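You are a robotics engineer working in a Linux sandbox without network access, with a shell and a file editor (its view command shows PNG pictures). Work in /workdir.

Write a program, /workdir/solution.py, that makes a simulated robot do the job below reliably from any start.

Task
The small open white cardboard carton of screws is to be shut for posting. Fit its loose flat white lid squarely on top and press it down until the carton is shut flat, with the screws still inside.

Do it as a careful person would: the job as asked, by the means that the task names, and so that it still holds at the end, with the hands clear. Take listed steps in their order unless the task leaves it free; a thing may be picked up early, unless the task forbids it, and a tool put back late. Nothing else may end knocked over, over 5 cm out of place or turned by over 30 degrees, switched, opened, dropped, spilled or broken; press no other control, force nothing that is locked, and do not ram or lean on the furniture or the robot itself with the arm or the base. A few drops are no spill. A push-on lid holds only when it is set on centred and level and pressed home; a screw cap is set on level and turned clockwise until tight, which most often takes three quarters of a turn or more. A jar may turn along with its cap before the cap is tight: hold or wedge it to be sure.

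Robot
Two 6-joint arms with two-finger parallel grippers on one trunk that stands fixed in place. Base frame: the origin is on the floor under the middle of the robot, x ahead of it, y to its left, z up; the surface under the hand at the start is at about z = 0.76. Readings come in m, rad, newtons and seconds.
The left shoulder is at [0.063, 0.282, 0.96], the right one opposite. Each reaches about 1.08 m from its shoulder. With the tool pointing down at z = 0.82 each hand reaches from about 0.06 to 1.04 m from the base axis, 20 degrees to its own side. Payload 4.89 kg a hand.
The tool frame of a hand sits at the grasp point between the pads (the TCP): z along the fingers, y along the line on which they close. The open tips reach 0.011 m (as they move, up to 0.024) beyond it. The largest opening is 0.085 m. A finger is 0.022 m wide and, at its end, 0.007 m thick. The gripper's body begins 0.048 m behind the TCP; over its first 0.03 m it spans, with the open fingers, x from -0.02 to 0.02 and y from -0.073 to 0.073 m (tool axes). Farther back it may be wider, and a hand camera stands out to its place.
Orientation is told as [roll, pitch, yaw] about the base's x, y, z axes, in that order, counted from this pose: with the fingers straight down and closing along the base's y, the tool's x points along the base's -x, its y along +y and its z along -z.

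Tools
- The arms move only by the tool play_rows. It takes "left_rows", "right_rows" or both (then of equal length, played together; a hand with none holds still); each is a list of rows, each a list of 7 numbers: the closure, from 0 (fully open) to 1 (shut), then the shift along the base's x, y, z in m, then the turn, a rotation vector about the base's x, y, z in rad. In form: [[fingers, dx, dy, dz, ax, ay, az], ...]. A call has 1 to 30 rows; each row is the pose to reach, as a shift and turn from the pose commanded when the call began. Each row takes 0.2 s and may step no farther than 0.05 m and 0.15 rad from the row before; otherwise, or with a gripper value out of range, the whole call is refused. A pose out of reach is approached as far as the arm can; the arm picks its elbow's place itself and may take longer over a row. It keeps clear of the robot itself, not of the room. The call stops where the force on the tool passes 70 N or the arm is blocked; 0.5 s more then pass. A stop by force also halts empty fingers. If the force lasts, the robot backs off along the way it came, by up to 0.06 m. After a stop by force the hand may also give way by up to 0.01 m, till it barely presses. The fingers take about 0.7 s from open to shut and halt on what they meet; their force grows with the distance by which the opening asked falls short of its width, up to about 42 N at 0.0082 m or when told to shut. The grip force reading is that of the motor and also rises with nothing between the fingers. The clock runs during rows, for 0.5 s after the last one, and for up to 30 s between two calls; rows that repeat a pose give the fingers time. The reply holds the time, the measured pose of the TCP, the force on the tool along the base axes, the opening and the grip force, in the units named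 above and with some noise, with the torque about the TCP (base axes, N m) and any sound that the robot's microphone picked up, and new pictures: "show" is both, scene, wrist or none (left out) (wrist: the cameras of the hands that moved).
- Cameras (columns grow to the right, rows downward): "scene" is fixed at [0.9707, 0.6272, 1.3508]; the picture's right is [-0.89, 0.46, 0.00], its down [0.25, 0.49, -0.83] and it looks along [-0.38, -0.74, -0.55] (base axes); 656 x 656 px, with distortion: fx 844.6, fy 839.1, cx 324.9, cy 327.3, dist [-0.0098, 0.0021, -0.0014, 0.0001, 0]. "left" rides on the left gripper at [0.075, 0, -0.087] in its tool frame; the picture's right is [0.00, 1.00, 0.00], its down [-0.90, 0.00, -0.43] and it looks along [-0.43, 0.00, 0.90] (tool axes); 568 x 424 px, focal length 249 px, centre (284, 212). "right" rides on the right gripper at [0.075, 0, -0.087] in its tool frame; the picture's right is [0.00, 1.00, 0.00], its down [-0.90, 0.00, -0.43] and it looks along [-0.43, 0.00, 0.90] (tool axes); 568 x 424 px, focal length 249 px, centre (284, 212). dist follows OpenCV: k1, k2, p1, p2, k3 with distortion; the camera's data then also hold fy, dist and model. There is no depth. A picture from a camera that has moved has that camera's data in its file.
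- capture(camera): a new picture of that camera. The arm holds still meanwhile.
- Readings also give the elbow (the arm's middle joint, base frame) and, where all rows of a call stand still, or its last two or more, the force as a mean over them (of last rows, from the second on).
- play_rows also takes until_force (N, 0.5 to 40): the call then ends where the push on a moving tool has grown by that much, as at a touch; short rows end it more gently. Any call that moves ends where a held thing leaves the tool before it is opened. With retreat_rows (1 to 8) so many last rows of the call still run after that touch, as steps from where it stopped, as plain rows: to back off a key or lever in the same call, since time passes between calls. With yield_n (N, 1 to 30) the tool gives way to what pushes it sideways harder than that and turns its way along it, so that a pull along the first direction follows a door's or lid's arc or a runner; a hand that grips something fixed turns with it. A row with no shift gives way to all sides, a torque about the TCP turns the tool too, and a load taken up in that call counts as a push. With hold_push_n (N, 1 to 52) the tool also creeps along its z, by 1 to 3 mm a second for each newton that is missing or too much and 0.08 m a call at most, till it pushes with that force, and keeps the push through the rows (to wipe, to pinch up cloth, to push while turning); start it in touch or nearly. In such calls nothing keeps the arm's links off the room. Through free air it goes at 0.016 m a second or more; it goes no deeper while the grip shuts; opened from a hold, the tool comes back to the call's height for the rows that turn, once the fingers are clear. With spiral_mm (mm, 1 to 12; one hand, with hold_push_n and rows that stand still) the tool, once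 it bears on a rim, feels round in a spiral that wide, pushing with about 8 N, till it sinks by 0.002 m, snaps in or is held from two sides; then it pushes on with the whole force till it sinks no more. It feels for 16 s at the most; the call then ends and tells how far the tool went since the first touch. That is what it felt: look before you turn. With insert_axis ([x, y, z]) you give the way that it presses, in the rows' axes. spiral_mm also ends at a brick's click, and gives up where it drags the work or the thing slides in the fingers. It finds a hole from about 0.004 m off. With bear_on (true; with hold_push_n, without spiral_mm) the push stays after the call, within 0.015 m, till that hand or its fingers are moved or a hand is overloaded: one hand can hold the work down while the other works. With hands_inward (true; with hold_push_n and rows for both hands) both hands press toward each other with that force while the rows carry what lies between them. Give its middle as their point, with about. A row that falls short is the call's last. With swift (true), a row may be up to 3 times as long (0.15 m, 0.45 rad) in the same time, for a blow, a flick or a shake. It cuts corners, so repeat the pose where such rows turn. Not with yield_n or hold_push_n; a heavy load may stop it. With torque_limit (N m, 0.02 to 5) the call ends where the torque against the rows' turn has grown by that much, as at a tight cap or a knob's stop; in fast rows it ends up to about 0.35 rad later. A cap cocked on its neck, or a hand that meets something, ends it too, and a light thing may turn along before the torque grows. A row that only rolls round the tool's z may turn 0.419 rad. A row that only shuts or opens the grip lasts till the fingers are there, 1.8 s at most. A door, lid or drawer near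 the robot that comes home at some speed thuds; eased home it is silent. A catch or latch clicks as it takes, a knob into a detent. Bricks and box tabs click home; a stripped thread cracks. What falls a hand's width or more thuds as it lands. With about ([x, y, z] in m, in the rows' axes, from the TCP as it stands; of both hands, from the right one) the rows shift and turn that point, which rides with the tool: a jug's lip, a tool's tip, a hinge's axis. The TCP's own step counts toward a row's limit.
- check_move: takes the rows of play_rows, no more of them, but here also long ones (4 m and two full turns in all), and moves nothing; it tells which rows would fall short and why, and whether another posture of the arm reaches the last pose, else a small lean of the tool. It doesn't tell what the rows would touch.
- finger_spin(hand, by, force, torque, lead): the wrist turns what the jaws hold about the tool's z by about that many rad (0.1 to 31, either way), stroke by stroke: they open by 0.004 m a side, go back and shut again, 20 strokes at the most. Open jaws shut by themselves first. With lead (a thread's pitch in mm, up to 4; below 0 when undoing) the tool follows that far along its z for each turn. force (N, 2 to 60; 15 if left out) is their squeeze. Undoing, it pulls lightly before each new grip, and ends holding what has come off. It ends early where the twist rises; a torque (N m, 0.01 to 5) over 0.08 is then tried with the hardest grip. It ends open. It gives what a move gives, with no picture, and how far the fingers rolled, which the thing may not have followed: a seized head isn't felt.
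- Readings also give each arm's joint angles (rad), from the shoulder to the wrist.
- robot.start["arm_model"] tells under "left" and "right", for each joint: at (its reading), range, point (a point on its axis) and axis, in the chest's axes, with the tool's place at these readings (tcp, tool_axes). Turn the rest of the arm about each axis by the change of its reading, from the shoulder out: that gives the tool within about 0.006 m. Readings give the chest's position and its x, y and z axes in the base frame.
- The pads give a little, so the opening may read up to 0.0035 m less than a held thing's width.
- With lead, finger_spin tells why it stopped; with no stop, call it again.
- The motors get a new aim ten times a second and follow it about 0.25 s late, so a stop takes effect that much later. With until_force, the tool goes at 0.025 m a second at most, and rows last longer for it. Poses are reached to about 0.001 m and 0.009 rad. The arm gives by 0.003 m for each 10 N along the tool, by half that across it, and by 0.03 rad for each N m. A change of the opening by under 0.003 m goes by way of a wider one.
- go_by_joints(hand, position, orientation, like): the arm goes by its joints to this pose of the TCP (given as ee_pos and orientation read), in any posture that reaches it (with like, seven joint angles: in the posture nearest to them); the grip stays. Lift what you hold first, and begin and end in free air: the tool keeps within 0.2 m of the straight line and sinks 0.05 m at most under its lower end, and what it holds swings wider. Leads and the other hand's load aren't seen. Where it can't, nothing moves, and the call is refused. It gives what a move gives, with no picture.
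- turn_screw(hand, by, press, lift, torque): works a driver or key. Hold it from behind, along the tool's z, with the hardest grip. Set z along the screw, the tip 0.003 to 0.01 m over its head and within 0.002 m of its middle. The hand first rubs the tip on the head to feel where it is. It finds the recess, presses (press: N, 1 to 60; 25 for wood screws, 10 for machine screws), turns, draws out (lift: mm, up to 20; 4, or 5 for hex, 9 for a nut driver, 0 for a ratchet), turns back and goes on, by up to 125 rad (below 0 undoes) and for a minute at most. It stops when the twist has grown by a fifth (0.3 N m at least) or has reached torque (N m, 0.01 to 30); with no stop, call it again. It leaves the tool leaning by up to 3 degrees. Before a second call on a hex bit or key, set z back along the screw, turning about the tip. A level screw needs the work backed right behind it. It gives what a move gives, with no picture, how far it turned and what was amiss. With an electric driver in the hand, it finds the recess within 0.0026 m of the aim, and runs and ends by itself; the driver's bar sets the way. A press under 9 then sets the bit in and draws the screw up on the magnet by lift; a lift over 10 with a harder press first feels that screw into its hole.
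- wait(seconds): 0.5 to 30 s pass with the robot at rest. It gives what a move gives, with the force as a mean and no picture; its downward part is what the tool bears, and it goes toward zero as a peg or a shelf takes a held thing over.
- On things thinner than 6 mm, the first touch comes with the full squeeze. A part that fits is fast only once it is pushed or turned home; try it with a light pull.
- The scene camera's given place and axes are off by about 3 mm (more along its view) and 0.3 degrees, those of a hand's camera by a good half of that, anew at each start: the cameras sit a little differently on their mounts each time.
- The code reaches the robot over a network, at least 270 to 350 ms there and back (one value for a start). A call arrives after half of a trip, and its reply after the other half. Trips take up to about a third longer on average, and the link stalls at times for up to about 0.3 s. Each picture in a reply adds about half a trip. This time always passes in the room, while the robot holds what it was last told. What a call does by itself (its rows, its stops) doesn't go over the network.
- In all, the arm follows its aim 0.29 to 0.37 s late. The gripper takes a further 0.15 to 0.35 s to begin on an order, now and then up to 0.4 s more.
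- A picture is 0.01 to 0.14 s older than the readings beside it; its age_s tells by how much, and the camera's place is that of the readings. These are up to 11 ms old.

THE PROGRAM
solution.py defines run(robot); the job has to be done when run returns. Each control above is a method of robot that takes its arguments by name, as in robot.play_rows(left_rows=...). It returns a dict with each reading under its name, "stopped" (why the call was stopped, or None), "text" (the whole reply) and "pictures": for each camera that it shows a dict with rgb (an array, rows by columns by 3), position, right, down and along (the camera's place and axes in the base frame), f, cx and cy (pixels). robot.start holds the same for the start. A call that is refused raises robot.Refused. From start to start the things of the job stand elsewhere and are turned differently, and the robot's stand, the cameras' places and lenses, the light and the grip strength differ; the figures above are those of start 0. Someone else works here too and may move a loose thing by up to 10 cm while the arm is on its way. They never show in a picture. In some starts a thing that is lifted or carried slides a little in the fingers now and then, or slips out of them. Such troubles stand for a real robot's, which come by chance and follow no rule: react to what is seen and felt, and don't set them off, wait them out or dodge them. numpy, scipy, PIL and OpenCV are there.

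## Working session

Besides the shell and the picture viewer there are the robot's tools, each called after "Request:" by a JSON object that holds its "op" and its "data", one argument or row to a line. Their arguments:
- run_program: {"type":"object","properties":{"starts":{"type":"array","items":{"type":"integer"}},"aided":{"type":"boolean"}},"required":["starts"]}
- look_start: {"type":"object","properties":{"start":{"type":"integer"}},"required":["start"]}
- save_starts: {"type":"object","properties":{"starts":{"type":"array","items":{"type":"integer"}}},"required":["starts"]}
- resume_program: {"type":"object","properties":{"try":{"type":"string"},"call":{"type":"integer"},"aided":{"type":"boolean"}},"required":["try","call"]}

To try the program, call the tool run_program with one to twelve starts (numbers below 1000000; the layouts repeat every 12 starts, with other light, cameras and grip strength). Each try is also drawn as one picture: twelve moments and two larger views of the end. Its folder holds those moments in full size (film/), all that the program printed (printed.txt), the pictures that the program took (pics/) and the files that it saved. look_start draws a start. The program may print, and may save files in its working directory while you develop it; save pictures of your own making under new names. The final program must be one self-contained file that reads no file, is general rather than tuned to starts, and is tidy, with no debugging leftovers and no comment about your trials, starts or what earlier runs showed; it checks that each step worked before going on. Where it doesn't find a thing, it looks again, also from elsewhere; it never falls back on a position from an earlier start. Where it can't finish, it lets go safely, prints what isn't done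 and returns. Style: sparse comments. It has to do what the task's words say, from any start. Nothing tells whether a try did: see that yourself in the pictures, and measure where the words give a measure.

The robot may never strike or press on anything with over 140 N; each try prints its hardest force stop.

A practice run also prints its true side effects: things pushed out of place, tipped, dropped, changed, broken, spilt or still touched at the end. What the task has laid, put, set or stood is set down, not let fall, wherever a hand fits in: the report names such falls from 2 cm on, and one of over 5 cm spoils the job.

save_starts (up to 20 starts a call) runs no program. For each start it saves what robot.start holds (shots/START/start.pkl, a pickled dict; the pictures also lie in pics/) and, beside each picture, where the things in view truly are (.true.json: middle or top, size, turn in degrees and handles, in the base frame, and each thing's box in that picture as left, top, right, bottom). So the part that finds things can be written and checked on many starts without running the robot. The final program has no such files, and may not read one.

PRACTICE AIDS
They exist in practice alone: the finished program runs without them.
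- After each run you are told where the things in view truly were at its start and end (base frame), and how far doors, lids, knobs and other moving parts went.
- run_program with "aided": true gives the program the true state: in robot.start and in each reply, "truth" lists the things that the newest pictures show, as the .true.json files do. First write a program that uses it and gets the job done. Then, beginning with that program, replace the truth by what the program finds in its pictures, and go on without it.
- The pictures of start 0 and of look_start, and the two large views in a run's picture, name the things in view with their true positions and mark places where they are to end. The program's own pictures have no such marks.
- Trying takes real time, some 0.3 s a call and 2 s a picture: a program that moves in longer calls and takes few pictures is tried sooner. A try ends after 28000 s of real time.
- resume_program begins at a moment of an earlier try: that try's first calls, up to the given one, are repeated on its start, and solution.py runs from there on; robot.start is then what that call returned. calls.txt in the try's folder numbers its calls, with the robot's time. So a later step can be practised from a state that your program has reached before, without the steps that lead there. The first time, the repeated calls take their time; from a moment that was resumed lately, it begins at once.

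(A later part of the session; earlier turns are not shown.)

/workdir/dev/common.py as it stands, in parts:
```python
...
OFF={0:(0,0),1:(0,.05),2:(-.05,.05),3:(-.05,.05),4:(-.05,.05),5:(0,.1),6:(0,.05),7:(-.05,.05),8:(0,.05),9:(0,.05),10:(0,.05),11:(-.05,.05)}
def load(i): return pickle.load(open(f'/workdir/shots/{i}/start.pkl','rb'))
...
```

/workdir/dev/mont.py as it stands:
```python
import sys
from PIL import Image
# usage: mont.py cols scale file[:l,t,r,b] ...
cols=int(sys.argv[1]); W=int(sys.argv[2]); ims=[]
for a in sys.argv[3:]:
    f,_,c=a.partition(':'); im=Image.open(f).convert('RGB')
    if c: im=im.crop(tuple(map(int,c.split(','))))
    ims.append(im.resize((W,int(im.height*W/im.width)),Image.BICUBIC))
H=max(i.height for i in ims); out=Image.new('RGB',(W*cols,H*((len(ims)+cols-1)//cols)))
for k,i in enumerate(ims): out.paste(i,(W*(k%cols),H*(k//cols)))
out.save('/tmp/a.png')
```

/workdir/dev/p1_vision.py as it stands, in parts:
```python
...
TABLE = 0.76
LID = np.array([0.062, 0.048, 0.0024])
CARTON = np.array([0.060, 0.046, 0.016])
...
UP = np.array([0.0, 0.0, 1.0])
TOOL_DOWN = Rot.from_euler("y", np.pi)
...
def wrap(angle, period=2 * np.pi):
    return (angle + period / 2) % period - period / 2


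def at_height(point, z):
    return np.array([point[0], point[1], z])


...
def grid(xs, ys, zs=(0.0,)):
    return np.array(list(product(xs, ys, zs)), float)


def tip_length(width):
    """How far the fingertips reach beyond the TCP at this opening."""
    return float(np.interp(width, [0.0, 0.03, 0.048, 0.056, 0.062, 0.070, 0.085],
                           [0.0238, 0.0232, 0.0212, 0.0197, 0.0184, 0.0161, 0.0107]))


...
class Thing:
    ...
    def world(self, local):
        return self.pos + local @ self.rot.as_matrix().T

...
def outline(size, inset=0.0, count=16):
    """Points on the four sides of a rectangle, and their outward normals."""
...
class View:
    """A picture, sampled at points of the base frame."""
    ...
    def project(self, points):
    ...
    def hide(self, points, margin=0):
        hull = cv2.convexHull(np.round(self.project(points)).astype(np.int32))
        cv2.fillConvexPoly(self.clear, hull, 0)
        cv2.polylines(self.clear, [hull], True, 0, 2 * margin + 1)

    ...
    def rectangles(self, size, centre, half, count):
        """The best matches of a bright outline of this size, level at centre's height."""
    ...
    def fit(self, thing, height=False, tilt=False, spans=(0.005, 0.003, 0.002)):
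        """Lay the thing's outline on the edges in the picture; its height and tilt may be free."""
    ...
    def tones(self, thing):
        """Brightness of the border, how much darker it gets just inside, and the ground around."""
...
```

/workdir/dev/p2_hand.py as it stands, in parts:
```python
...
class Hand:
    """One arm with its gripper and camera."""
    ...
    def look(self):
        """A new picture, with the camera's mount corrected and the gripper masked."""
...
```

```bash
cd /workdir; cat dev/p2_hand.py; cat dev/dbg.py; cat dev/common.py; cat dev/t1.py; ls runs; ls runs/008_start1
```

```text
# ---------------------------------------------------------------- moving

class Hand:
    """One arm with its gripper and camera."""

    def __init__(self, robot, side):
        self.robot, self.side, self.reply = robot, side, robot.start
        self.sign = 1 if side == "left" else -1
        self.aim, self.aim_rot = self.pos, self.rot
        self.opening = OPEN
        self.heard = ""
        model = robot.start["arm_model"][side]
        self.shoulder = np.add(model["point"][0], robot.start["chest position"])
        self.mount = np.zeros(6)
        self.calibrated = False

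    def reading(self, name):
        return np.array(self.reply[f"{self.side}_{name}"], float)

    @property
    def pos(self):
        return self.reading("ee_pos")

    @property
    def rot(self):
        return Rot.from_euler("xyz", self.reading("orientation"))

    def slack(self, pos, rot=lean(0)):
        """How much farther the arm could stretch at these places of the TCP."""
        axis = rot.apply(-UP)
        wrist = pos - 0.242 * axis - self.shoulder
        radius = np.hypot(wrist[..., 0], wrist[..., 1])
        plane = np.arctan2(wrist[..., 1], wrist[..., 0]) + self.sign * np.arcsin(np.minimum(0.134 / radius, 1))
        pitch = np.arctan2(axis[0] * np.cos(plane) + axis[1] * np.sin(plane), -axis[2])
        out = np.sqrt(np.maximum(radius ** 2 - 0.134 ** 2, 0)) - 0.1 * np.cos(pitch)
        return 0.817 - np.hypot(out, wrist[..., 2] - 0.1 * np.sin(pitch))

    def play(self, poses, **options):
        """Run through the poses in one call; False if it was stopped."""
        closure = float(np.clip(1 - self.opening / OPEN, 0, 1))
        rows = [[closure, *(pos - self.aim).tolist(), *(rot * self.aim_rot.inv()).as_rotvec().tolist()]
                for pos, rot in poses]
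        self.reply = self.robot.play_rows(**{f"{self.side}_rows": rows}, **options)
        self.heard += str(self.reply.get("heard") or "")
        stopped = self.reply["stopped"]
        self.aim, self.aim_rot = (self.pos, self.rot) if stopped else poses[-1]
        return not stopped

    def move(self, path, rot=None, step=0.04, guard=None):
        """Go to a place, or along several, while turning to rot; False if stopped."""
        path = np.vstack([self.aim, path])
        lengths = np.r_[0, np.cumsum(np.linalg.norm(np.diff(path, axis=0), axis=1) + 1e-9)]
        first = self.aim_rot.as_euler("ZYX")
        turn = (self.aim_rot if rot is None else rot).as_euler("ZYX") - first
        count = int(np.ceil(max(lengths[-1] / step, np.linalg.norm(turn) / 0.14)))
        poses = [(np.array([np.interp(share * lengths[-1], lengths, path[:, k]) for k in range(3)]),
                  Rot.from_euler("ZYX", first + share * turn)) for share in np.arange(1, count + 1) / count]
        options = {"until_force": guard} if guard else {}
        poses += [] if guard else poses[-1:]
        return all(self.play(poses[k:k + 22], **options) for k in range(0, len(poses), 22))

    def settle(self, pos, rot):
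        """Go to a pose and take out what the joints' play leaves over."""
        moved = self.move(pos, rot, step=0.01)
        for _ in range(3):
            miss, twist = pos - self.pos, rot * self.rot.inv()
            if not moved or (np.abs(miss).max() < 0.0004 and twist.magnitude() < 0.004):
                break
            moved = self.move(self.aim + miss, twist * self.aim_rot)
        return moved

    def touch(self, depth, force=3.0, step=0.002):
        """Sink by up to depth; True if something was met."""
        self.move(self.aim - depth * UP, step=step, guard=force)
        return "force" in (self.reply["stopped"] or "")

    def grip(self, opening):
        self.opening = opening
        return self.play([(self.aim, self.aim_rot)])

    def look(self):
        """A new picture, with the camera's mount corrected and the gripper masked."""
        picture = dict(self.robot.capture(camera=self.side)["pictures"][self.side])
        tool = self.rot * TOOL_DOWN
        picture["position"] = picture["position"] + tool.apply(self.mount[:3])
        for name in ("right", "down", "along"):
            picture[name] = Rot.from_rotvec(tool.apply(self.mount[3:])).apply(np.array(picture[name]))
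        view = View(picture)
        width = float(self.reading("width"))
        half, tip = width / 2, tip_length(width)
        pad = grid((-0.0112, 0.0112), (half, half + 0.008), (tip, tip - 0.038))
        back = grid((-0.011, 0.011), (half + 0.006, half + 0.016), (tip - 0.006, tip - 0.04))
        links = np.vstack([grid((-0.02, 0.02), (half + 0.002, half + 0.033), (tip - 0.038,)),
                           grid((-0.02, 0.02), (0.006, 0.075), (-0.085,))])
        for part, sign in product((pad, back, links), (1, -1)):
            view.hide(self.pos + tool.apply(part * [1, sign, 1]), 3 if self.calibrated else 7)
        view.hide(self.pos + tool.apply(grid((-0.03, 0.03), (-0.035, 0.035), (-0.052, -0.085))), 3)
        return view


import pickle as _pk
_LOOKS=[]; _OUT=[]
def note(*a):
    _OUT.append(' '.join(str(np.round(x,4)) if isinstance(x,(np.ndarray,float)) else str(x) for x in a)); open('out.txt','w').write('\n'.join(_OUT)+'\n')
class _Spy:
    def __init__(s,r): s._r=r; s.start=r.start; s.Refused=r.Refused; s.last=r.start; s.n=0; s.truth=r.start.get('truth')
    def __getattr__(s,name):
        f=getattr(s._r,name)
        def call(**kw):
            r=f(**kw); s.n+=1
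            if r.get('truth'): s.truth=r['truth']
            if name=='capture':
                _LOOKS.append(dict(call=s.n,camera=kw['camera'],pic=r['pictures'][kw['camera']],truth=r.get('truth'),reply={k:v for k,v in s.last.items() if k not in('pictures','truth','text')},keys=list(r)))
                _pk.dump(_LOOKS[-1],open('look%03d.pkl'%(len(_LOOKS)-1),'wb'))
            else:
                s.last=r
            return r
        return call
import numpy as np, pickle, json, cv2
OFF={0:(0,0),1:(0,.05),2:(-.05,.05),3:(-.05,.05),4:(-.05,.05),5:(0,.1),6:(0,.05),7:(-.05,.05),8:(0,.05),9:(0,.05),10:(0,.05),11:(-.05,.05)}
def load(i): return pickle.load(open(f'/workdir/shots/{i}/start.pkl','rb'))
def ray(p,u,v):
    x=(u-p['cx'])/p['f']; y=(v-p['cy'])/p.get('fy',p['f'])
    d=np.array(p['right'])*x+np.array(p['down'])*y+np.array(p['along'])
    return np.array(p['position'],float), d/np.linalg.norm(d)
def tri(rays):
    A=np.zeros((3,3));b=np.zeros(3)
    for o,d in rays:
        M=np.eye(3)-np.outer(d,d);A+=M;b+=M@o
    x=np.linalg.solve(A,b)
    return x,[np.linalg.norm(np.cross(x-o,d)) for o,d in rays]
import sys,time,warnings; warnings.simplefilter('ignore')
from common import *
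from p1_vision import *
def truth(i):
    d=json.load(open(f'/workdir/shots/{i}/pics/000_scene.true.json'))['things']
    c=[t for t in d if t['name']=='small screw carton'][0]
    return np.array(c['centre']),c['yaw'],np.array([.84,-.13])+OFF[i%12]
if __name__=='__main__':
  for i in range(20):
    s=load(i); c,cy,l=truth(i); v=View(s['pictures']['scene']); t0=time.time(); out=[]
    for size,tp,ty in ((LID,l,-90),(CARTON,c,cy)):
        for k,seed in enumerate(v.rectangles(size,np.array([.85,0,TABLE+size[2]]),.35,8)):
            t=v.fit(seed); a=v.tones(t); ok=apart(t.pos,tp)<.015
            other=apart(t.pos,c if size is LID else l)<.04
            if ok or (t.support>.6 and not other): out.append(f"{'L' if size is LID else 'C'}{k}{'*' if ok else '?'} {seed.support:.2f} s{t.support:.2f} {a[0]:.0f}/{a[1]:.2f}/{a[2]:.0f} "+(f"e{apart(t.pos,tp)*1000:.0f},{wrap(np.degrees(t.yaw)-ty,180):.0f}" if ok else str(t.pos[:2].round(2))))
    print(i,f'{time.time()-t0:.1f}s',' | '.join(out))
002_start10
003_start3
004_start3
005_start3
006_start3
007_start10
008_start1
008_start11
008_start22
008_start24
008_start26
008_start4
008_start5
008_start7
calls.txt
film
film.png
look000.pkl
look001.pkl
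look002.pkl
look003.pkl
look004.pkl
look005.pkl
look006.pkl
pics
printed.txt
solution.py
```

```bash
cd /workdir/dev; cat > t2.py <<'E'
import sys,pickle,glob,warnings; warnings.simplefilter('ignore')
src=open('p1_vision.py').read()+open('p2_hand.py').read()
exec(src)
from common import load,OFF
class Fake:
    def __init__(s,start): s.start=start
    def capture(s,camera): return {'pictures':{camera:s.d['pic']}}
def view_of(f,mount=None,cal=False):
    d=pickle.load(open(f,'rb')); r=Fake(load(0)); r.d=d
    h=Hand(r,d['camera']); h.reply=d['reply']; h.calibrated=cal
    if mount is not None: h.mount=mount
    return h.look(),h,d
def draw(v,things=()):
    im=np.clip(v.rgb,0,255).astype(np.uint8).copy()
    c,_=cv2.findContours((v.clear<.5).astype(np.uint8),cv2.RETR_LIST,cv2.CHAIN_APPROX_NONE); cv2.drawContours(im,c,-1,(255,0,255),1)
    for t in things:
        for p in v.project(t.world(outline(t.size)[0])): cv2.circle(im,tuple(np.round(p).astype(int).tolist()),0,(255,0,0) if t.size is LID else (0,160,0),-1)
    return im
if __name__=='__main__':
    ims=[]
    for s in (1,22):
      for k in (0,1,2,4,5,6):
        v,h,d=view_of(f'../runs/008_start{s}/look00{k}.pkl'); ims.append(draw(v))
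    cv2.imwrite('/tmp/a.png',np.vstack([np.hstack(ims[i:i+3]) for i in range(0,12,3)])[...,::-1])
    print(d['keys']); print([ (t['name'],t.get('centre')) for t in d['truth']] if d['truth'] else None)
E
python3 t2.py
```

```text
['stopped', 'text', 'taken', 'truth', 'pictures']
[('small screw carton', [1.046, -0.029, 0.768]), ('rosin box lid', [0.923, -0.1, 0.775]), ('small screw', [0.914, 0.017, 0.762]), ('small screw', [0.966, 0.017, 0.762]), ('small screw', [0.914, 0.029, 0.762]), ('rosin box', [0.923, -0.1, 0.766]), ('small screw', [0.966, 0.029, 0.762]), ('small screw', [0.914, 0.041, 0.762]), ('small screw', [0.966, 0.041, 0.762]), ('ashtray collar', [0.97, -0.161, 0.847]), ('cup ashtray', [0.97, -0.161, 0.805]), ('screw carton lid', [0.84, -0.08, 0.761]), ('data cable plug', [0.916, -0.175, 0.763]), ('card reader', [0.776, 0.01, 0.764]), ('solid state drive', [1.035, 0.112, 0.763]), ('monitor', [1.019, -0.19, 0.855])]
```

View /tmp/a.png

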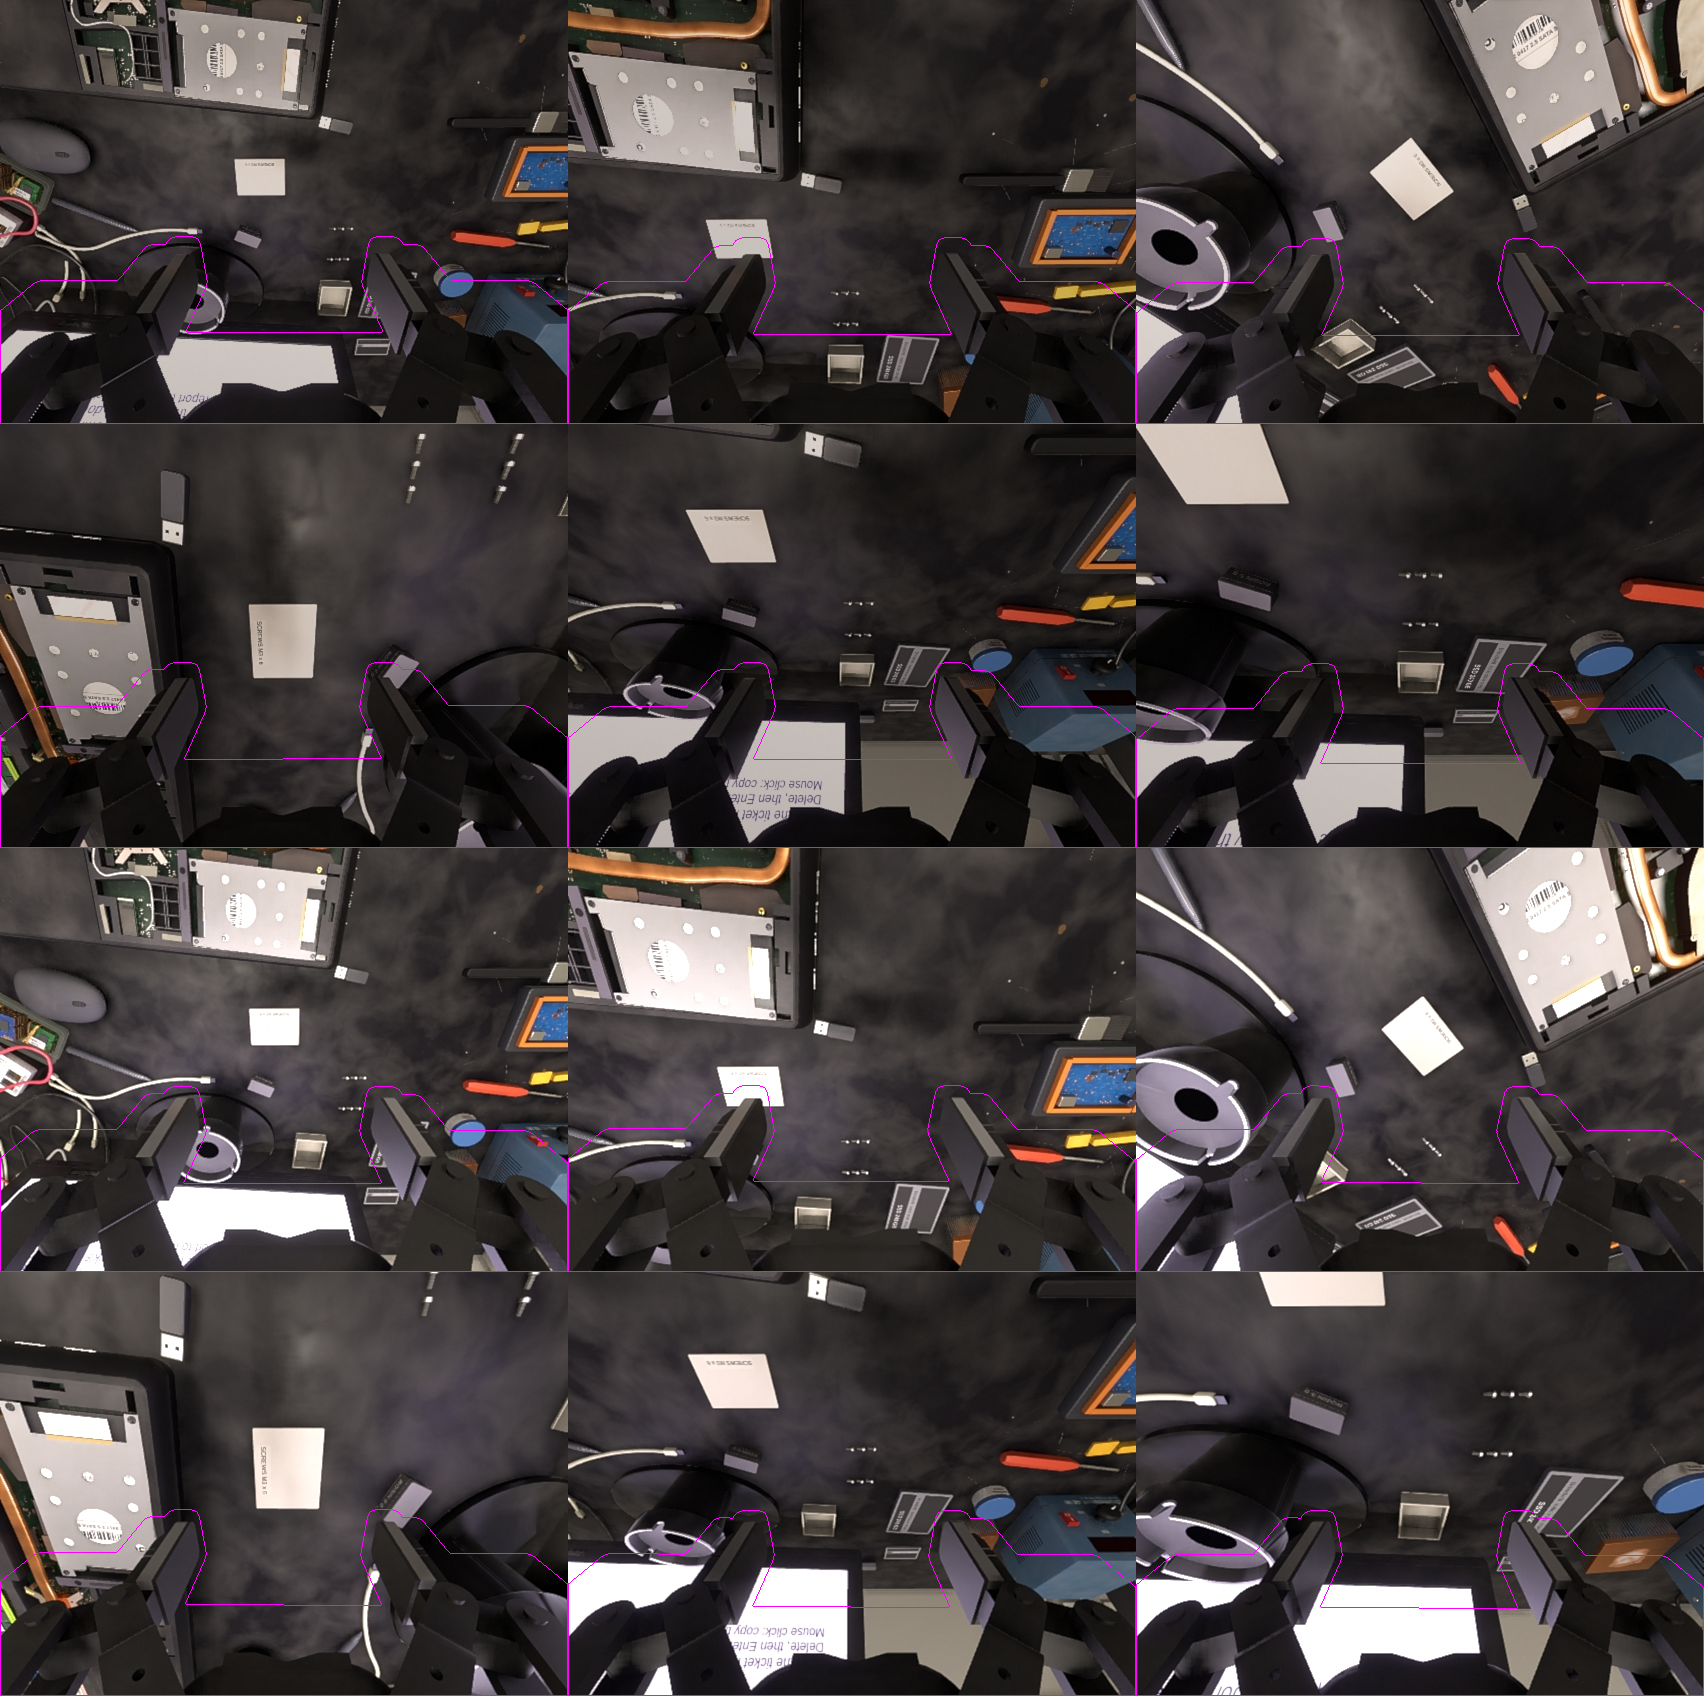

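```bash
cd /workdir; ls runs/006_start3 runs/006_start3/pics runs/007_start10/pics runs/003_start3/pics runs/002_start10/pics; cat runs/006_start3/pics/$(ls runs/006_start3/pics | grep json | grep -v true | tail -1); head -30 runs/006_start3/calls.txt
```

```text
runs/002_start10/pics:
000_left.json
000_left.png
000_right.json
000_right.png
000_scene.json
000_scene.png

runs/003_start3/pics:
000_left.json
000_left.png
000_right.json
000_right.png
000_scene.json
000_scene.png
001_right.json
001_right.png
036_right.json
036_right.png
037_right.json
037_right.png
040_right.json
040_right.png
041_right.json
041_right.png
041_scene.json
041_scene.png
043_right.json
043_right.png
044_right.json
044_right.png
046_right.json
046_right.png
046_scene.json
046_scene.png
047_right.json
047_right.png
047_scene.json
047_scene.png
048_right.json
048_right.png
048_scene.json
048_scene.png
050_right.json
050_right.png
050_scene.json
050_scene.png
051_right.json
051_right.png
051_scene.json
051_scene.png
052_right.json
052_right.png
052_scene.json
052_scene.png
055_right.json
055_right.png
055_scene.json
055_scene.png
065_right.json
065_right.png
065_scene.json
065_scene.png

runs/006_start3:
calls.txt
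film
film.png
log.pkl
out.txt
pics
printed.txt
solution.py

runs/006_start3/pics:
056_right.json
056_right.png
060_right.json
060_right.png
077_right.json
077_right.png
084_right.json
084_right.png
107_right.json
107_right.png
114_right.json
114_right.png
136_right.json
136_right.png
143_right.json
143_right.png
165_right.json
165_right.png
169_right.json
169_right.png
189_right.json
189_right.png
194_right.json
194_right.png
215_right.json
215_right.png
221_right.json
221_right.png
225_right.json
225_right.png

runs/007_start10/pics:
000_left.json
000_left.png
000_right.json
000_right.png
000_scene.json
000_scene.png
002_right.json
002_right.png
002_scene.json
002_scene.png
003_right.json
003_right.png
003_scene.json
003_scene.png
004_right.json
004_right.png
004_scene.json
004_scene.png
005_right.json
005_right.png
005_scene.json
005_scene.png
006_right.json
006_right.png
007_right.json
007_right.png
007_scene.json
007_scene.png
008_right.json
008_right.png
009_right.json
009_right.png
009_scene.json
009_scene.png
010_right.json
010_right.png
013_right.json
013_right.png
014_right.json
014_right.png
014_scene.json
014_scene.png
{"position": [0.8555, 0.0761, 0.9245], "right": [0.1373, -0.9905, -0.0003], "down": [-0.8942, -0.124, 0.4301], "along": [-0.4261, -0.0588, -0.9028], "f": 248.7, "cx": 284.0, "cy": 212.0, "age_s": 0.022}1 3.4 s play_rows
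2 5.1 s play_rows
3 6.6 s play_rows
4 10.0 s play_rows
5 11.3 s wait
6 12.7 s play_rows
7 14.6 s play_rows
8 17.4 s play_rows
9 18.8 s wait
10 20.1 s play_rows
11 22.0 s play_rows
12 24.5 s play_rows
13 25.8 s wait
14 27.1 s play_rows
15 29.1 s play_rows
16 31.4 s play_rows
17 32.7 s wait
18 34.0 s play_rows
19 36.3 s play_rows
20 38.6 s play_rows
21 39.9 s wait
22 41.2 s play_rows
23 43.6 s play_rows
24 45.7 s play_rows
25 47.0 s wait
26 48.5 s play_rows
27 51.0 s play_rows
28 53.0 s play_rows
29 54.6 s play_rows
30 56.4 s play_rows
```

```bash
cd /workdir/dev; cat > t3.py <<'E'
from t2 import *
import time
def tr(d,name):
    t=[t for t in d['truth'] if t['name']==name]
    return (np.array(t[0]['centre']),t[0]['yaw']) if t else (None,None)
if __name__=='__main__':
  for s in (1,4,5,7,11,22,24,26):
    print('start',s)
    for k in range(7):
        v,h,d=view_of(f'../runs/008_start{s}/look00{k}.pkl'); out=[]
        for size,name in ((LID,'screw carton lid'),(CARTON,'small screw carton')):
            tp,ty=tr(d,name)
            if tp is None: continue
            for j,seed in enumerate(v.rectangles(size,at_height(tp,TABLE+size[2]),.07,1)):
                t=v.fit(seed); a=v.tones(t)
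                out.append(f"{'L' if size is LID else 'C'} {seed.support:.2f} s{t.support:.2f} v{t.seen:.2f} {a[0]:.0f}/{a[1]:.2f}/{a[2]:.0f} e{np.round((t.pos-tp)[:2]*1000,1)},{wrap(np.degrees(t.yaw)-ty,180):.1f}")
        print(' ',k,' | '.join(out))
E
python3 t3.py
```

```text
start 1
  0 L 1.00 s1.00 v1.00 193/1.00/55 e[ 2.8 -1.2],0.2 | C 1.00 s0.97 v1.00 143/0.64/20 e[ 1.6 -0.7],0.8
  1 L 0.78 s1.00 v0.67 184/0.97/52 e[ 3.1 -0.8],0.7
  2 L 1.00 s1.00 v1.00 205/0.98/45 e[2.4 0.6],0.3 | C 0.56 s1.00 v0.38 96/0.63/34 e[-20.8  -1.7],-89.2
  3 L 1.00 s1.00 v1.00 185/0.98/53 e[ 0.8 -2.4],0.3 | C 1.00 s1.00 v1.00 175/0.45/22 e[-1.3 -2.3],0.2
  4 L 1.00 s1.00 v1.00 179/0.96/43 e[-0.5 -2.2],0.3
  5 L 1.00 s1.00 v1.00 180/0.98/42 e[ 3.2 -1.9],0.4 | C 0.97 s0.97 v1.00 119/0.61/19 e[ 2.6 -1.1],0.6
  6 L 0.76 s1.00 v0.62 188/0.98/46 e[ 2.8 -1.9],0.3 | C 1.00 s0.95 v1.00 141/0.47/20 e[ 2.7 -1. ],0.3
start 4
  0 L 1.00 s1.00 v1.00 232/0.98/61 e[1.1 0.9],0.0 | C 1.00 s1.00 v1.00 189/0.46/33 e[0.7 1.3],-0.4
  1 L 0.83 s1.00 v0.75 250/0.99/66 e[1.1 0.5],-0.1 | C 1.00 s1.00 v1.00 183/0.45/33 e[0.8 0.5],-0.4
  2 L 1.00 s1.00 v1.00 212/0.97/45 e[0.3 0.9],0.1 | C 0.96 s1.00 v0.95 205/0.51/34 e[-0.3  2.1],-0.5
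  3 L 1.00 s1.00 v1.00 218/0.97/60 e[ 1.1 -0.6],0.1
  4 L 1.00 s1.00 v1.00 207/0.95/53 e[ 0.4 -1.1],0.1
  5 L 0.97 s1.00 v0.75 216/0.97/52 e[0.6 0.3],0.1
  6 L 0.54 s0.47 v1.00 222/0.99/85 e[-87.6  -5.9],-6.0 | C 1.00 s1.00 v1.00 185/0.32/37 e[1.3 0.4],-0.4
start 5
  0 L 1.00 s1.00 v1.00 238/1.05/71 e[ 0.2 -0.1],0.1 | C 0.72 s1.00 v0.59 217/0.56/43 e[-0.8 -2.7],-0.6
  1 L 0.81 s1.00 v0.72 243/1.03/81 e[-1.2  1.3],-0.0 | C 0.77 s1.00 v0.69 209/0.52/49 e[ -7.1 -10.5],89.2
  2 L 1.00 s1.00 v1.00 249/1.01/64 e[ 0.5 -0. ],0.1 | C 0.53 s1.00 v0.31 143/0.70/46 e[ -0.8 -23.3],89.5
  3 L 1.00 s1.00 v1.00 248/1.02/79 e[ 0.1 -0.6],0.1 | C 0.68 s1.00 v0.55 247/0.72/51 e[-1.3 -3.4],-0.5
  4 L 1.00 s0.88 v1.00 241/1.00/64 e[-0.2 -0. ],0.1
  5 L 1.00 s1.00 v1.00 240/0.99/60 e[1.  0.1],0.2 | C 1.00 s1.00 v1.00 207/0.46/37 e[-0.2 -2.6],-0.5
  6 L 1.00 s1.00 v0.97 237/1.03/74 e[0.3 2.7],0.3 | C 1.00 s1.00 v1.00 206/0.37/44 e[-1.4 -0.5],-0.3
start 7
  0 L 1.00 s1.00 v1.00 239/1.00/66 e[-0.9 -0.1],0.1 | C 0.82 s0.98 v0.75 197/0.47/35 e[-1.2 -0.6],-0.0
  1 L 0.80 s1.00 v0.72 244/1.00/67 e[-1.3  0.1],0.1
  2 L 1.00 s1.00 v1.00 243/0.98/53 e[ 0.1 -0.5],0.1 | C 0.65 s0.89 v0.55 120/0.65/36 e[-14.5 -11.3],0.0
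  3 L 1.00 s1.00 v1.00 235/0.98/67 e[-0.8  0.4],0.0 | C 1.00 s1.00 v1.00 232/0.44/38 e[-0.9 -0.3],-0.4
  4 L 1.00 s1.00 v1.00 227/0.95/53 e[-0.6  0.9],0.0
  5 L 0.86 s1.00 v0.75 226/0.97/53 e[-0.7  0.2],0.2 | C 1.00 s0.98 v1.00 182/0.40/26 e[-1.7 -0.5],-0.3
  6 L 0.76 s1.00 v0.64 255/1.00/69 e[-0.4  0.3],0.1 | C 1.00 s0.98 v1.00 226/0.38/34 e[-1.4 -0.5],-0.3
start 11
  0 L 1.00 s1.00 v1.00 244/1.03/76 e[ 0.7 -2. ],-0.0 | C 1.00 s1.00 v1.00 203/0.56/27 e[ 0.1 -2.5],0.5
  1 L 0.78 s1.00 v0.67 228/0.99/71 e[ 0.1 -1. ],-0.0
  2 L 1.00 s1.00 v1.00 251/0.98/62 e[ 1.5 -1.3],0.1
  3 L 1.00 s1.00 v1.00 250/1.00/79 e[-1.1 -1.1],0.1 | C 1.00 s1.00 v1.00 235/0.57/30 e[-3.1 -2.2],0.6
  4 L 1.00 s1.00 v1.00 241/0.97/62 e[-1.4 -0. ],0.1
  5 L 1.00 s1.00 v1.00 251/0.98/63 e[ 0.9 -0.9],-0.2 | C 1.00 s0.98 v1.00 198/0.50/25 e[ 0.5 -2.1],0.5
  6 L 0.58 s1.00 v0.38 254/0.99/76 e[ 1.  -0.2],-0.1 | C 1.00 s1.00 v1.00 220/0.46/31 e[-0.4 -1.7],0.2
start 22
  0 L 1.00 s1.00 v1.00 251/1.00/71 e[-0.2 -0.3],0.4 | C 1.00 s1.00 v1.00 168/0.63/35 e[-0.2  0.3],0.1
  1 L 0.81 s1.00 v0.70 253/1.00/73 e[-0.1 -0.1],0.2
  2 L 1.00 s1.00 v1.00 252/0.99/59 e[-0.5 -0.8],0.2
  3 L 1.00 s1.00 v1.00 251/0.99/70 e[0.2 0. ],0.3 | C 0.77 s1.00 v0.67 222/0.48/34 e[-0.3  0.5],-0.0
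  4 L 1.00 s1.00 v1.00 232/0.97/58 e[ 0.8 -0.2],0.1
  5 L 1.00 s1.00 v1.00 226/0.98/53 e[-0.2 -0.2],0.1 | C 0.96 s0.97 v1.00 137/0.64/27 e[0.3 0.2],-0.1
  6 L 0.58 s1.00 v0.38 227/0.99/62 e[-0.7 -0. ],0.1 | C 1.00 s0.97 v1.00 144/0.45/29 e[-0.8  0.3],0.0
start 24
  0 L 1.00 s1.00 v1.00 240/1.01/69 e[-0.7 -0.6],-0.0 | C 1.00 s1.00 v1.00 210/0.51/36 e[-0.4 -1.2],0.6
  1 L 0.80 s1.00 v0.72 248/1.00/69 e[-1.3 -0.1],-0.2 | C 0.70 s0.03 v0.55 161/0.61/40 e[ -5.7 -10.2],89.8
  2 L 1.00 s1.00 v1.00 212/0.97/45 e[ 0.2 -1.4],-0.0 | C 0.53 s0.65 v0.41 129/0.79/38 e[ -0.8 -18.3],0.8
  3 L 1.00 s1.00 v1.00 223/0.97/66 e[-1.2  0.4],0.0 | C 0.62 s0.84 v0.48 131/0.51/36 e[-1.  -8.5],0.5
  4 L 1.00 s1.00 v1.00 222/0.95/57 e[-0.7  1. ],-0.0
  5 L 1.00 s1.00 v1.00 238/0.98/53 e[-1.   0.5],-0.0 | C 1.00 s0.95 v1.00 208/0.44/36 e[-0.8 -1.4],0.4
  6 L 0.88 s1.00 v0.80 243/1.01/64 e[-1.6  1.6],0.3 | C 1.00 s1.00 v1.00 217/0.31/43 e[-1.4 -0.8],0.4
start 26
  0 L 1.00 s1.00 v1.00 243/1.02/66 e[-0.6  2.4],0.1 | C 1.00 s1.00 v1.00 209/0.44/39 e[-0.1  1.2],0.1
  1 L 0.83 s1.00 v0.75 246/1.01/70 e[-1.4  3. ],0.1 | C 1.00 s1.00 v1.00 197/0.47/45 e[-0.2  1.2],0.1
  2 L 1.00 s1.00 v1.00 233/0.96/48 e[-2.5  1.4],0.0 | C 0.79 s1.00 v0.69 208/0.46/42 e[-1.6 -0. ],-0.0
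  3 L 1.00 s1.00 v1.00 245/0.98/66 e[1.1 1.2],0.1
  4 L 1.00 s1.00 v1.00 233/0.95/53 e[ 2. -0.],0.1
  5 L 0.86 s1.00 v0.75 224/0.97/54 e[0.  2.9],0.0
  6 L 0.58 s1.00 v0.41 254/0.95/70 e[-1.2  4.8],-0.1 | C 1.00 s1.00 v1.00 202/0.41/50 e[-0.4  2. ],0.2
```

```bash
cd /workdir/dev; cat > t4.py <<'E'
from t3 import *
def calib(obs):
    # obs: (tool Rot, eye, pos)
    A=[];b=[]
    for tool,eye,t in obs:
      for pos in t.world(grid((-.03,.03),(0,))):
        ray=pos-eye; R=tool.as_matrix()
        flat=(np.eye(3)-np.outer(ray/ray[2],UP))[:2]/ (0.0002+0.0006*np.linalg.norm(ray))
        A.append(flat@np.hstack([-R,np.cross(ray,R.T).T,np.eye(3)[:,:2],np.cross(UP,pos-t.pos)[:,None]])); 
        ref=obs[0][2]; loc=ref.world(grid((-.03,.03),(0,))); r=loc[np.argmin(np.linalg.norm(loc-pos,axis=1))]
        b.append(flat@(pos-r))
    A=np.vstack(A+[np.diag([400]*3+[300]*3+[0,0,0])]); b=np.r_[np.concatenate(b),np.zeros(9)]
    x=np.linalg.lstsq(A,b,rcond=None)[0]
    return x[:6],np.abs(A@x-b)[:-9].max()
for combo in ((0,2,3,4),(0,1,2,3,4),(0,2,4),(0,2,4,5)):
  print(combo)
  for s in (1,4,5,7,11,22,24,26):
    obs=[]
    for k in combo:
        v,h,d=view_of(f'../runs/008_start{s}/look00{k}.pkl'); tp,ty=tr(d,'screw carton lid')
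        t=v.fit(v.rectangles(LID,at_height(tp,TABLE+LID[2]),.07,1)[0]); obs.append((h.rot*TOOL_DOWN,v.eye,t))
    m,res=calib(obs); out=[]
    for k in (0,1,4,5,6):
        v,h,d=view_of(f'../runs/008_start{s}/look00{k}.pkl',m,True)
        size,name=(CARTON,'small screw carton') if k==6 else (LID,'screw carton lid')
        tp,ty=tr(d,name); t=v.fit(v.rectangles(size,at_height(tp,TABLE+size[2]),.07,1)[0]); t2=v.fit(t,height=True)
        out.append(f'{np.round((t.pos-tp)[:2]*1000,1)} h{t2.rise*1000:.1f}')
    print(s,np.round(m*1000,1),round(res,1),*out)
E
python3 t4.py
```

```text
(0, 2, 3, 4)
1 [ 1.6  1.  -0.2  0.2  1.9  0.4] 0.4 [ 0.6 -0.2] h-0.8 [1.  0.1] h-0.5 [ 0.5 -0.3] h-1.5 [ 0.9 -0.6] h-0.8 [-0.6 -0.1] h1.6
4 [ 1.   0.2 -0.1  2.9  0.3  0.6] 0.5 [0.1 0.1] h1.2 [ 0.3 -0.3] h0.1 [ 0.  -0.1] h-1.4 [-0.6 -0.1] h-0.7 [0.3 0. ] h1.2
5 [ 0.2  0.6 -0.2  1.2  0.1 -0.1] 0.9 [-0.   0.1] h-5.3 [-1.2  1.5] h-3.2 [0.1 0.1] h-5.0 [0.8 0.4] h-4.1 [-1.6 -0.2] h-0.8
7 [-0.3  0.7  0.1  0.8 -1.4 -0.3] 0.4 [-0.1  0.4] h-2.7 [-0.4  0.6] h-1.6 [0.  0.3] h-2.2 [-0.   0.6] h-2.3 [-0.5  0. ] h0.9
11 [-0.5  1.5 -0.3 -0.9  2.2  0.2] 0.6 [ 0.5 -0.2] h-3.8 [0.1 0.7] h-0.9 [ 0.3 -0.2] h-2.6 [0.9 0.7] h-2.7 [-0.3 -0. ] h1.6
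22 [-0.6 -0.6 -0.  -0.5  0.2  0.1] 0.3 [ 0.3 -0.7] h3.2 [ 0.3 -0.5] h1.7 [ 0.3 -0.7] h-0.2 [ 0.3 -0.8] h0.8 [ 0.  -0.2] h3.0
24 [-1.2  1.1 -0.1  1.1  0.5  0.5] 0.3 [0.3 0.1] h-3.2 [-0.2  0.6] h-1.7 [ 0.2 -0. ] h-2.6 [0.1 0.9] h-1.8 [-0.1  0. ] h-0.8
26 [-0.1 -2.3 -0.2  0.4  0.4  0.5] 0.7 [-0.6 -0.1] h-1.4 [-1.3  0.4] h-3.1 [-0.4 -0.1] h-2.3 [-0.1  0.5] h-3.0 [-0.3 -0.4] h-1.8
(0, 1, 2, 3, 4)
1 [ 1.8  1.1 -0.3 -0.5  1.5  3.9] 0.9 [ 0.5 -0.2] h-0.7 [ 0.6 -0.1] h-0.5 [ 0.4 -0.3] h-1.3 [ 0.4 -0.3] h-1.1 [-0.4 -0.4] h1.7
4 [0.9 0.2 0.1 2.7 0.4 1. ] 0.6 [0.1 0.1] h0.9 [ 0.2 -0.1] h-0.2 [ 0.  -0.1] h-1.6 [-0.5  0. ] h-1.0 [0.3 0. ] h0.9
5 [ 1.1  0.6 -2.1  3.1 -1.  -2.5] 2.3 [ 0.1 -0.3] h-3.2 [-0.1  0.4] h-0.7 [ 0.1 -0. ] h-3.0 [ 0.3 -0.4] h-2.4 [-0.4 -0.2] h1.0
7 [-0.2  0.7 -0.3  1.4 -1.5 -1.7] 0.6 [-0.1  0.3] h-2.2 [-0.1  0.3] h-1.2 [0.  0.3] h-1.8 [-0.1  0.2] h-1.7 [-0.3  0.1] h1.3
11 [ 0.   1.7 -1.2 -0.3  1.4  1.1] 1.1 [ 0.5 -0.4] h-2.7 [0.3 0. ] h0.1 [ 0.3 -0.3] h-1.6 [0.3 0.4] h-1.9 [ 0.1 -0.1] h2.5
22 [-0.5 -0.5 -0.2 -0.6  0.1  1.1] 0.3 [ 0.3 -0.8] h3.4 [ 0.3 -0.7] h1.8 [ 0.3 -0.7] h-0.0 [ 0.2 -0.7] h0.8 [ 0.1 -0.2] h3.2
24 [-0.8  1.2 -0.8  1.8  0.1  0.3] 1.0 [ 0.3 -0.1] h-2.4 [0.1 0.2] h-0.8 [ 0.1 -0.1] h-1.8 [-0.1  0.3] h-1.0 [0. 0.] h-0.0
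26 [ 0.3 -2.3 -1.1  1.3  0.2 -1.3] 1.1 [-0.6 -0.2] h-0.5 [-0.8 -0. ] h-1.9 [-0.5 -0.2] h-1.4 [-0.4 -0.2] h-2.0 [-0.3 -0.4] h-0.9
(0, 2, 4)
1 [ 1.6  1.1 -0.2  0.5  1.9  0.3] 0.3 [ 0.6 -0.3] h-0.8 [1.  0.1] h-0.5 [ 0.4 -0.3] h-1.5 [ 0.8 -0.7] h-0.7 [-0.6 -0.1] h1.7
4 [ 1.   0.2 -0.1  2.8  0.3  0.6] 0.5 [0.1 0.1] h1.2 [ 0.3 -0.2] h0.1 [ 0.  -0.1] h-1.4 [-0.6 -0.1] h-0.7 [0.3 0. ] h1.2
5 [ 0.2  0.5  0.   0.7 -0.3  0.1] 0.2 [0.1 0.2] h-5.4 [-1.2  1.6] h-3.5 [0.1 0.1] h-5.1 [0.9 0.4] h-4.3 [-1.5 -0.2] h-0.9
7 [-0.4  0.7  0.2  0.6 -1.6 -0.2] 0.3 [-0.1  0.4] h-2.8 [-0.4  0.6] h-1.7 [0.  0.3] h-2.3 [0.1 0.7] h-2.4 [-0.5  0.1] h0.8
11 [-0.4  1.5 -0.4 -0.7  2.3  0.1] 0.5 [ 0.5 -0.3] h-3.7 [0.1 0.6] h-0.8 [ 0.3 -0.2] h-2.5 [0.8 0.6] h-2.6 [-0.3 -0. ] h1.6
22 [-0.6 -0.6 -0.  -0.3  0.2  0. ] 0.3 [ 0.3 -0.8] h3.3 [ 0.4 -0.6] h1.7 [ 0.3 -0.7] h-0.2 [ 0.3 -0.8] h0.9 [ 0.  -0.2] h3.0
24 [-1.1  1.1 -0.2  1.3  0.5  0.4] 0.3 [0.3 0.1] h-3.1 [-0.2  0.6] h-1.6 [ 0.1 -0. ] h-2.5 [0.1 0.8] h-1.6 [-0.1  0. ] h-0.7
26 [-0.1 -2.3  0.   0.6 -0.2  0.2] 0.1 [-0.5 -0.1] h-1.5 [-1.2  0.5] h-3.1 [-0.5 -0.1] h-2.5 [0.1 0.5] h-3.2 [-0.3 -0.4] h-1.9
(0, 2, 4, 5)
1 [ 1.7  1.2 -0.3  0.1  1.6  2.7] 0.6 [ 0.5 -0.3] h-0.7 [ 0.7 -0.1] h-0.4 [ 0.4 -0.3] h-1.4 [ 0.5 -0.4] h-1.0 [-0.5 -0.3] h1.6
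4 [ 0.7  0.1  0.5  2.9  0.4 -1. ] 0.7 [0.2 0.1] h0.6 [0.3 0.1] h-0.5 [ 0.  -0.2] h-2.0 [-0.1 -0.1] h-1.0 [0.3 0. ] h0.5
5 [ 0.7  0.5 -1.1  0.7 -0.6  0.4] 0.9 [-0.   0.1] h-4.3 [-1.  1.] h-2.3 [0.1 0.1] h-4.0 [0.4 0.2] h-3.5 [-1.  -0.3] h-0.1
7 [-0.3  0.6 -0.1  0.7 -1.4 -1.1] 0.4 [-0.1  0.4] h-2.5 [-0.3  0.5] h-1.5 [-0.   0.3] h-2.1 [0.  0.4] h-2.1 [-0.4  0.1] h1.0
11 [-0.1  1.4 -1.5 -0.5  2.6 -1.9] 1.0 [ 0.4 -0.4] h-2.7 [0.6 0.2] h0.1 [ 0.3 -0.2] h-1.5 [ 0.4 -0.1] h-1.6 [0.  0.1] h2.5
22 [-0.6 -0.6 -0.  -0.5  0.2  0.4] 0.3 [ 0.3 -0.8] h3.3 [ 0.3 -0.6] h1.7 [ 0.3 -0.7] h-0.2 [ 0.3 -0.8] h0.8 [ 0.  -0.2] h3.0
24 [-1.   1.1 -0.8  1.9  0.9 -1.8] 1.1 [ 0.2 -0.1] h-2.5 [0.2 0.3] h-0.9 [ 0.1 -0.1] h-1.9 [0.2 0.1] h-0.8 [-0.   0.1] h-0.2
26 [ 0.3 -2.4 -1.   0.7  0.1 -0.3] 0.7 [-0.6 -0.2] h-0.6 [-1. -0.] h-2.1 [-0.5 -0.2] h-1.5 [-0.4 -0. ] h-2.3 [-0.3 -0.5] h-1.0
```

```bash
cd /workdir/runs; python3 ../dev/mont.py 4 440 003_start3/pics/0{36,37,40,41,43,44,46,47,48,50,51,55}_right.png 007_start10/pics/0{07,08,09,10}_right.png
```

```text
(no output)
```

View /tmp/a.png

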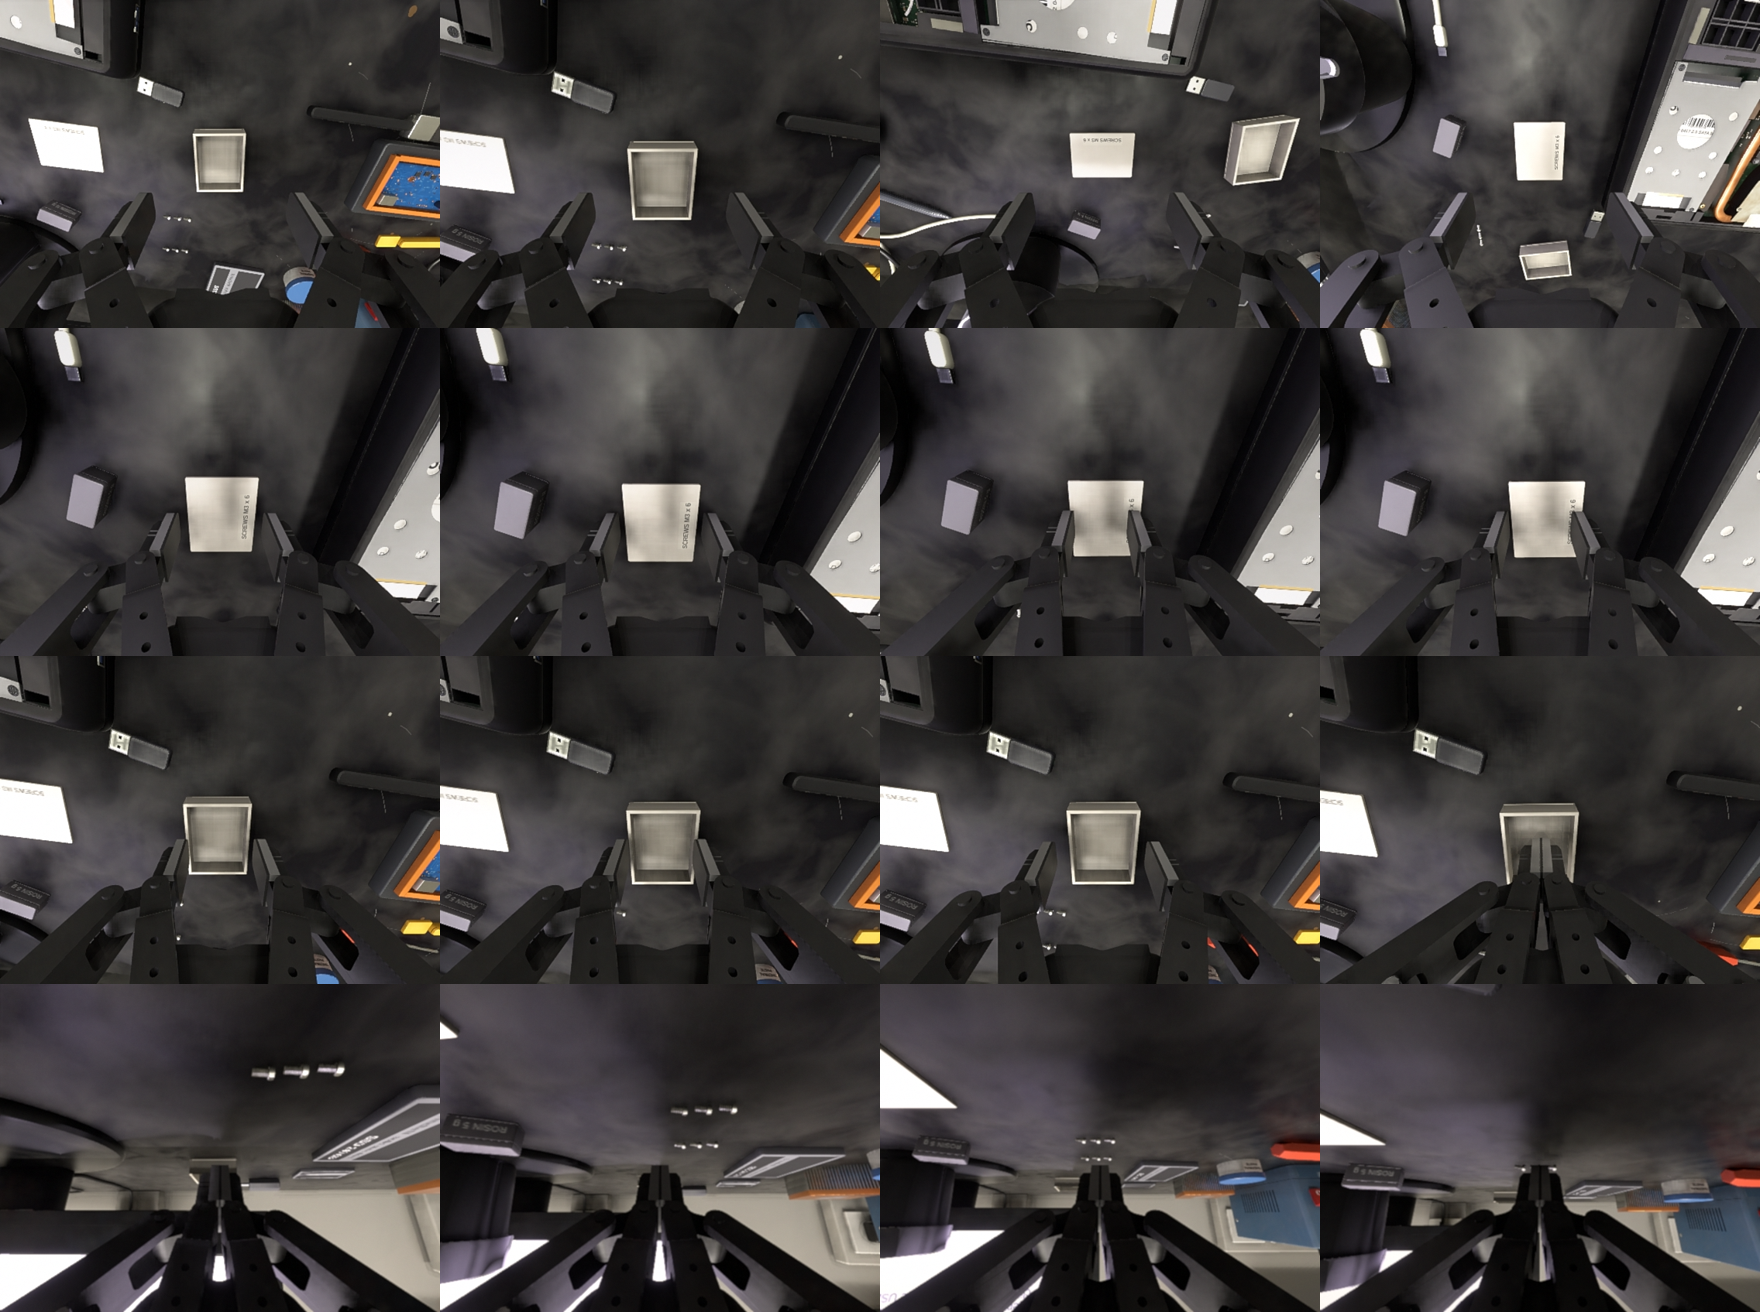

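```bash
cd /workdir/dev; cat > t5.py <<'E'
from t2 import *
def mask(view,width):
        half, tip = width / 2, tip_length(width)
        pad = grid((-0.011, 0.011), (half, half + 0.0075), (tip, tip - 0.038))
        back = np.vstack([grid((-0.007, 0.007), (half + 0.004, half + 0.011), (tip - 0.016,)),
                          grid((-0.008, 0.008), (half + 0.004, half + 0.02), (tip - 0.04,))])
        links = np.vstack([grid((-0.014, 0.016), (half + 0.001, half + 0.03), (tip - 0.044,)),
                           grid((-0.02, 0.018), (0.008, 0.072), (-0.085,))])
        for part, sign in product((pad, back, links), (1, -1)):
            view.hide(part * [1, sign, 1], 0)
        view.hide(grid((-0.02, 0.02), (-0.035, 0.035), (-0.068, -0.085)), 0)
ims=[]
for f,w in (('003_start3/pics/037',.085),('003_start3/pics/051',.062),('003_start3/pics/048',.046),('003_start3/pics/055',0),('007_start10/pics/006',.02),('007_start10/pics/010',0)):
    rgb=(255*(cv2.imread(f'../runs/{f}_right.png')[...,::-1]/255.)**.5)
    v=View(dict(rgb=rgb,position=[.075,0,-.087],right=[0,1,0],down=[-.903,0,-.43],along=[-.43,0,.903],f=249,cx=284,cy=212)); mask(v,w); ims.append(cv2.resize(draw(v)[200:],None,fx=1.6,fy=1.6))
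cv2.imwrite('/tmp/a.png',np.vstack([np.hstack(ims[i:i+2]) for i in range(0,6,2)])[...,::-1])
E
python3 t5.py
```

```text
(no output)
```

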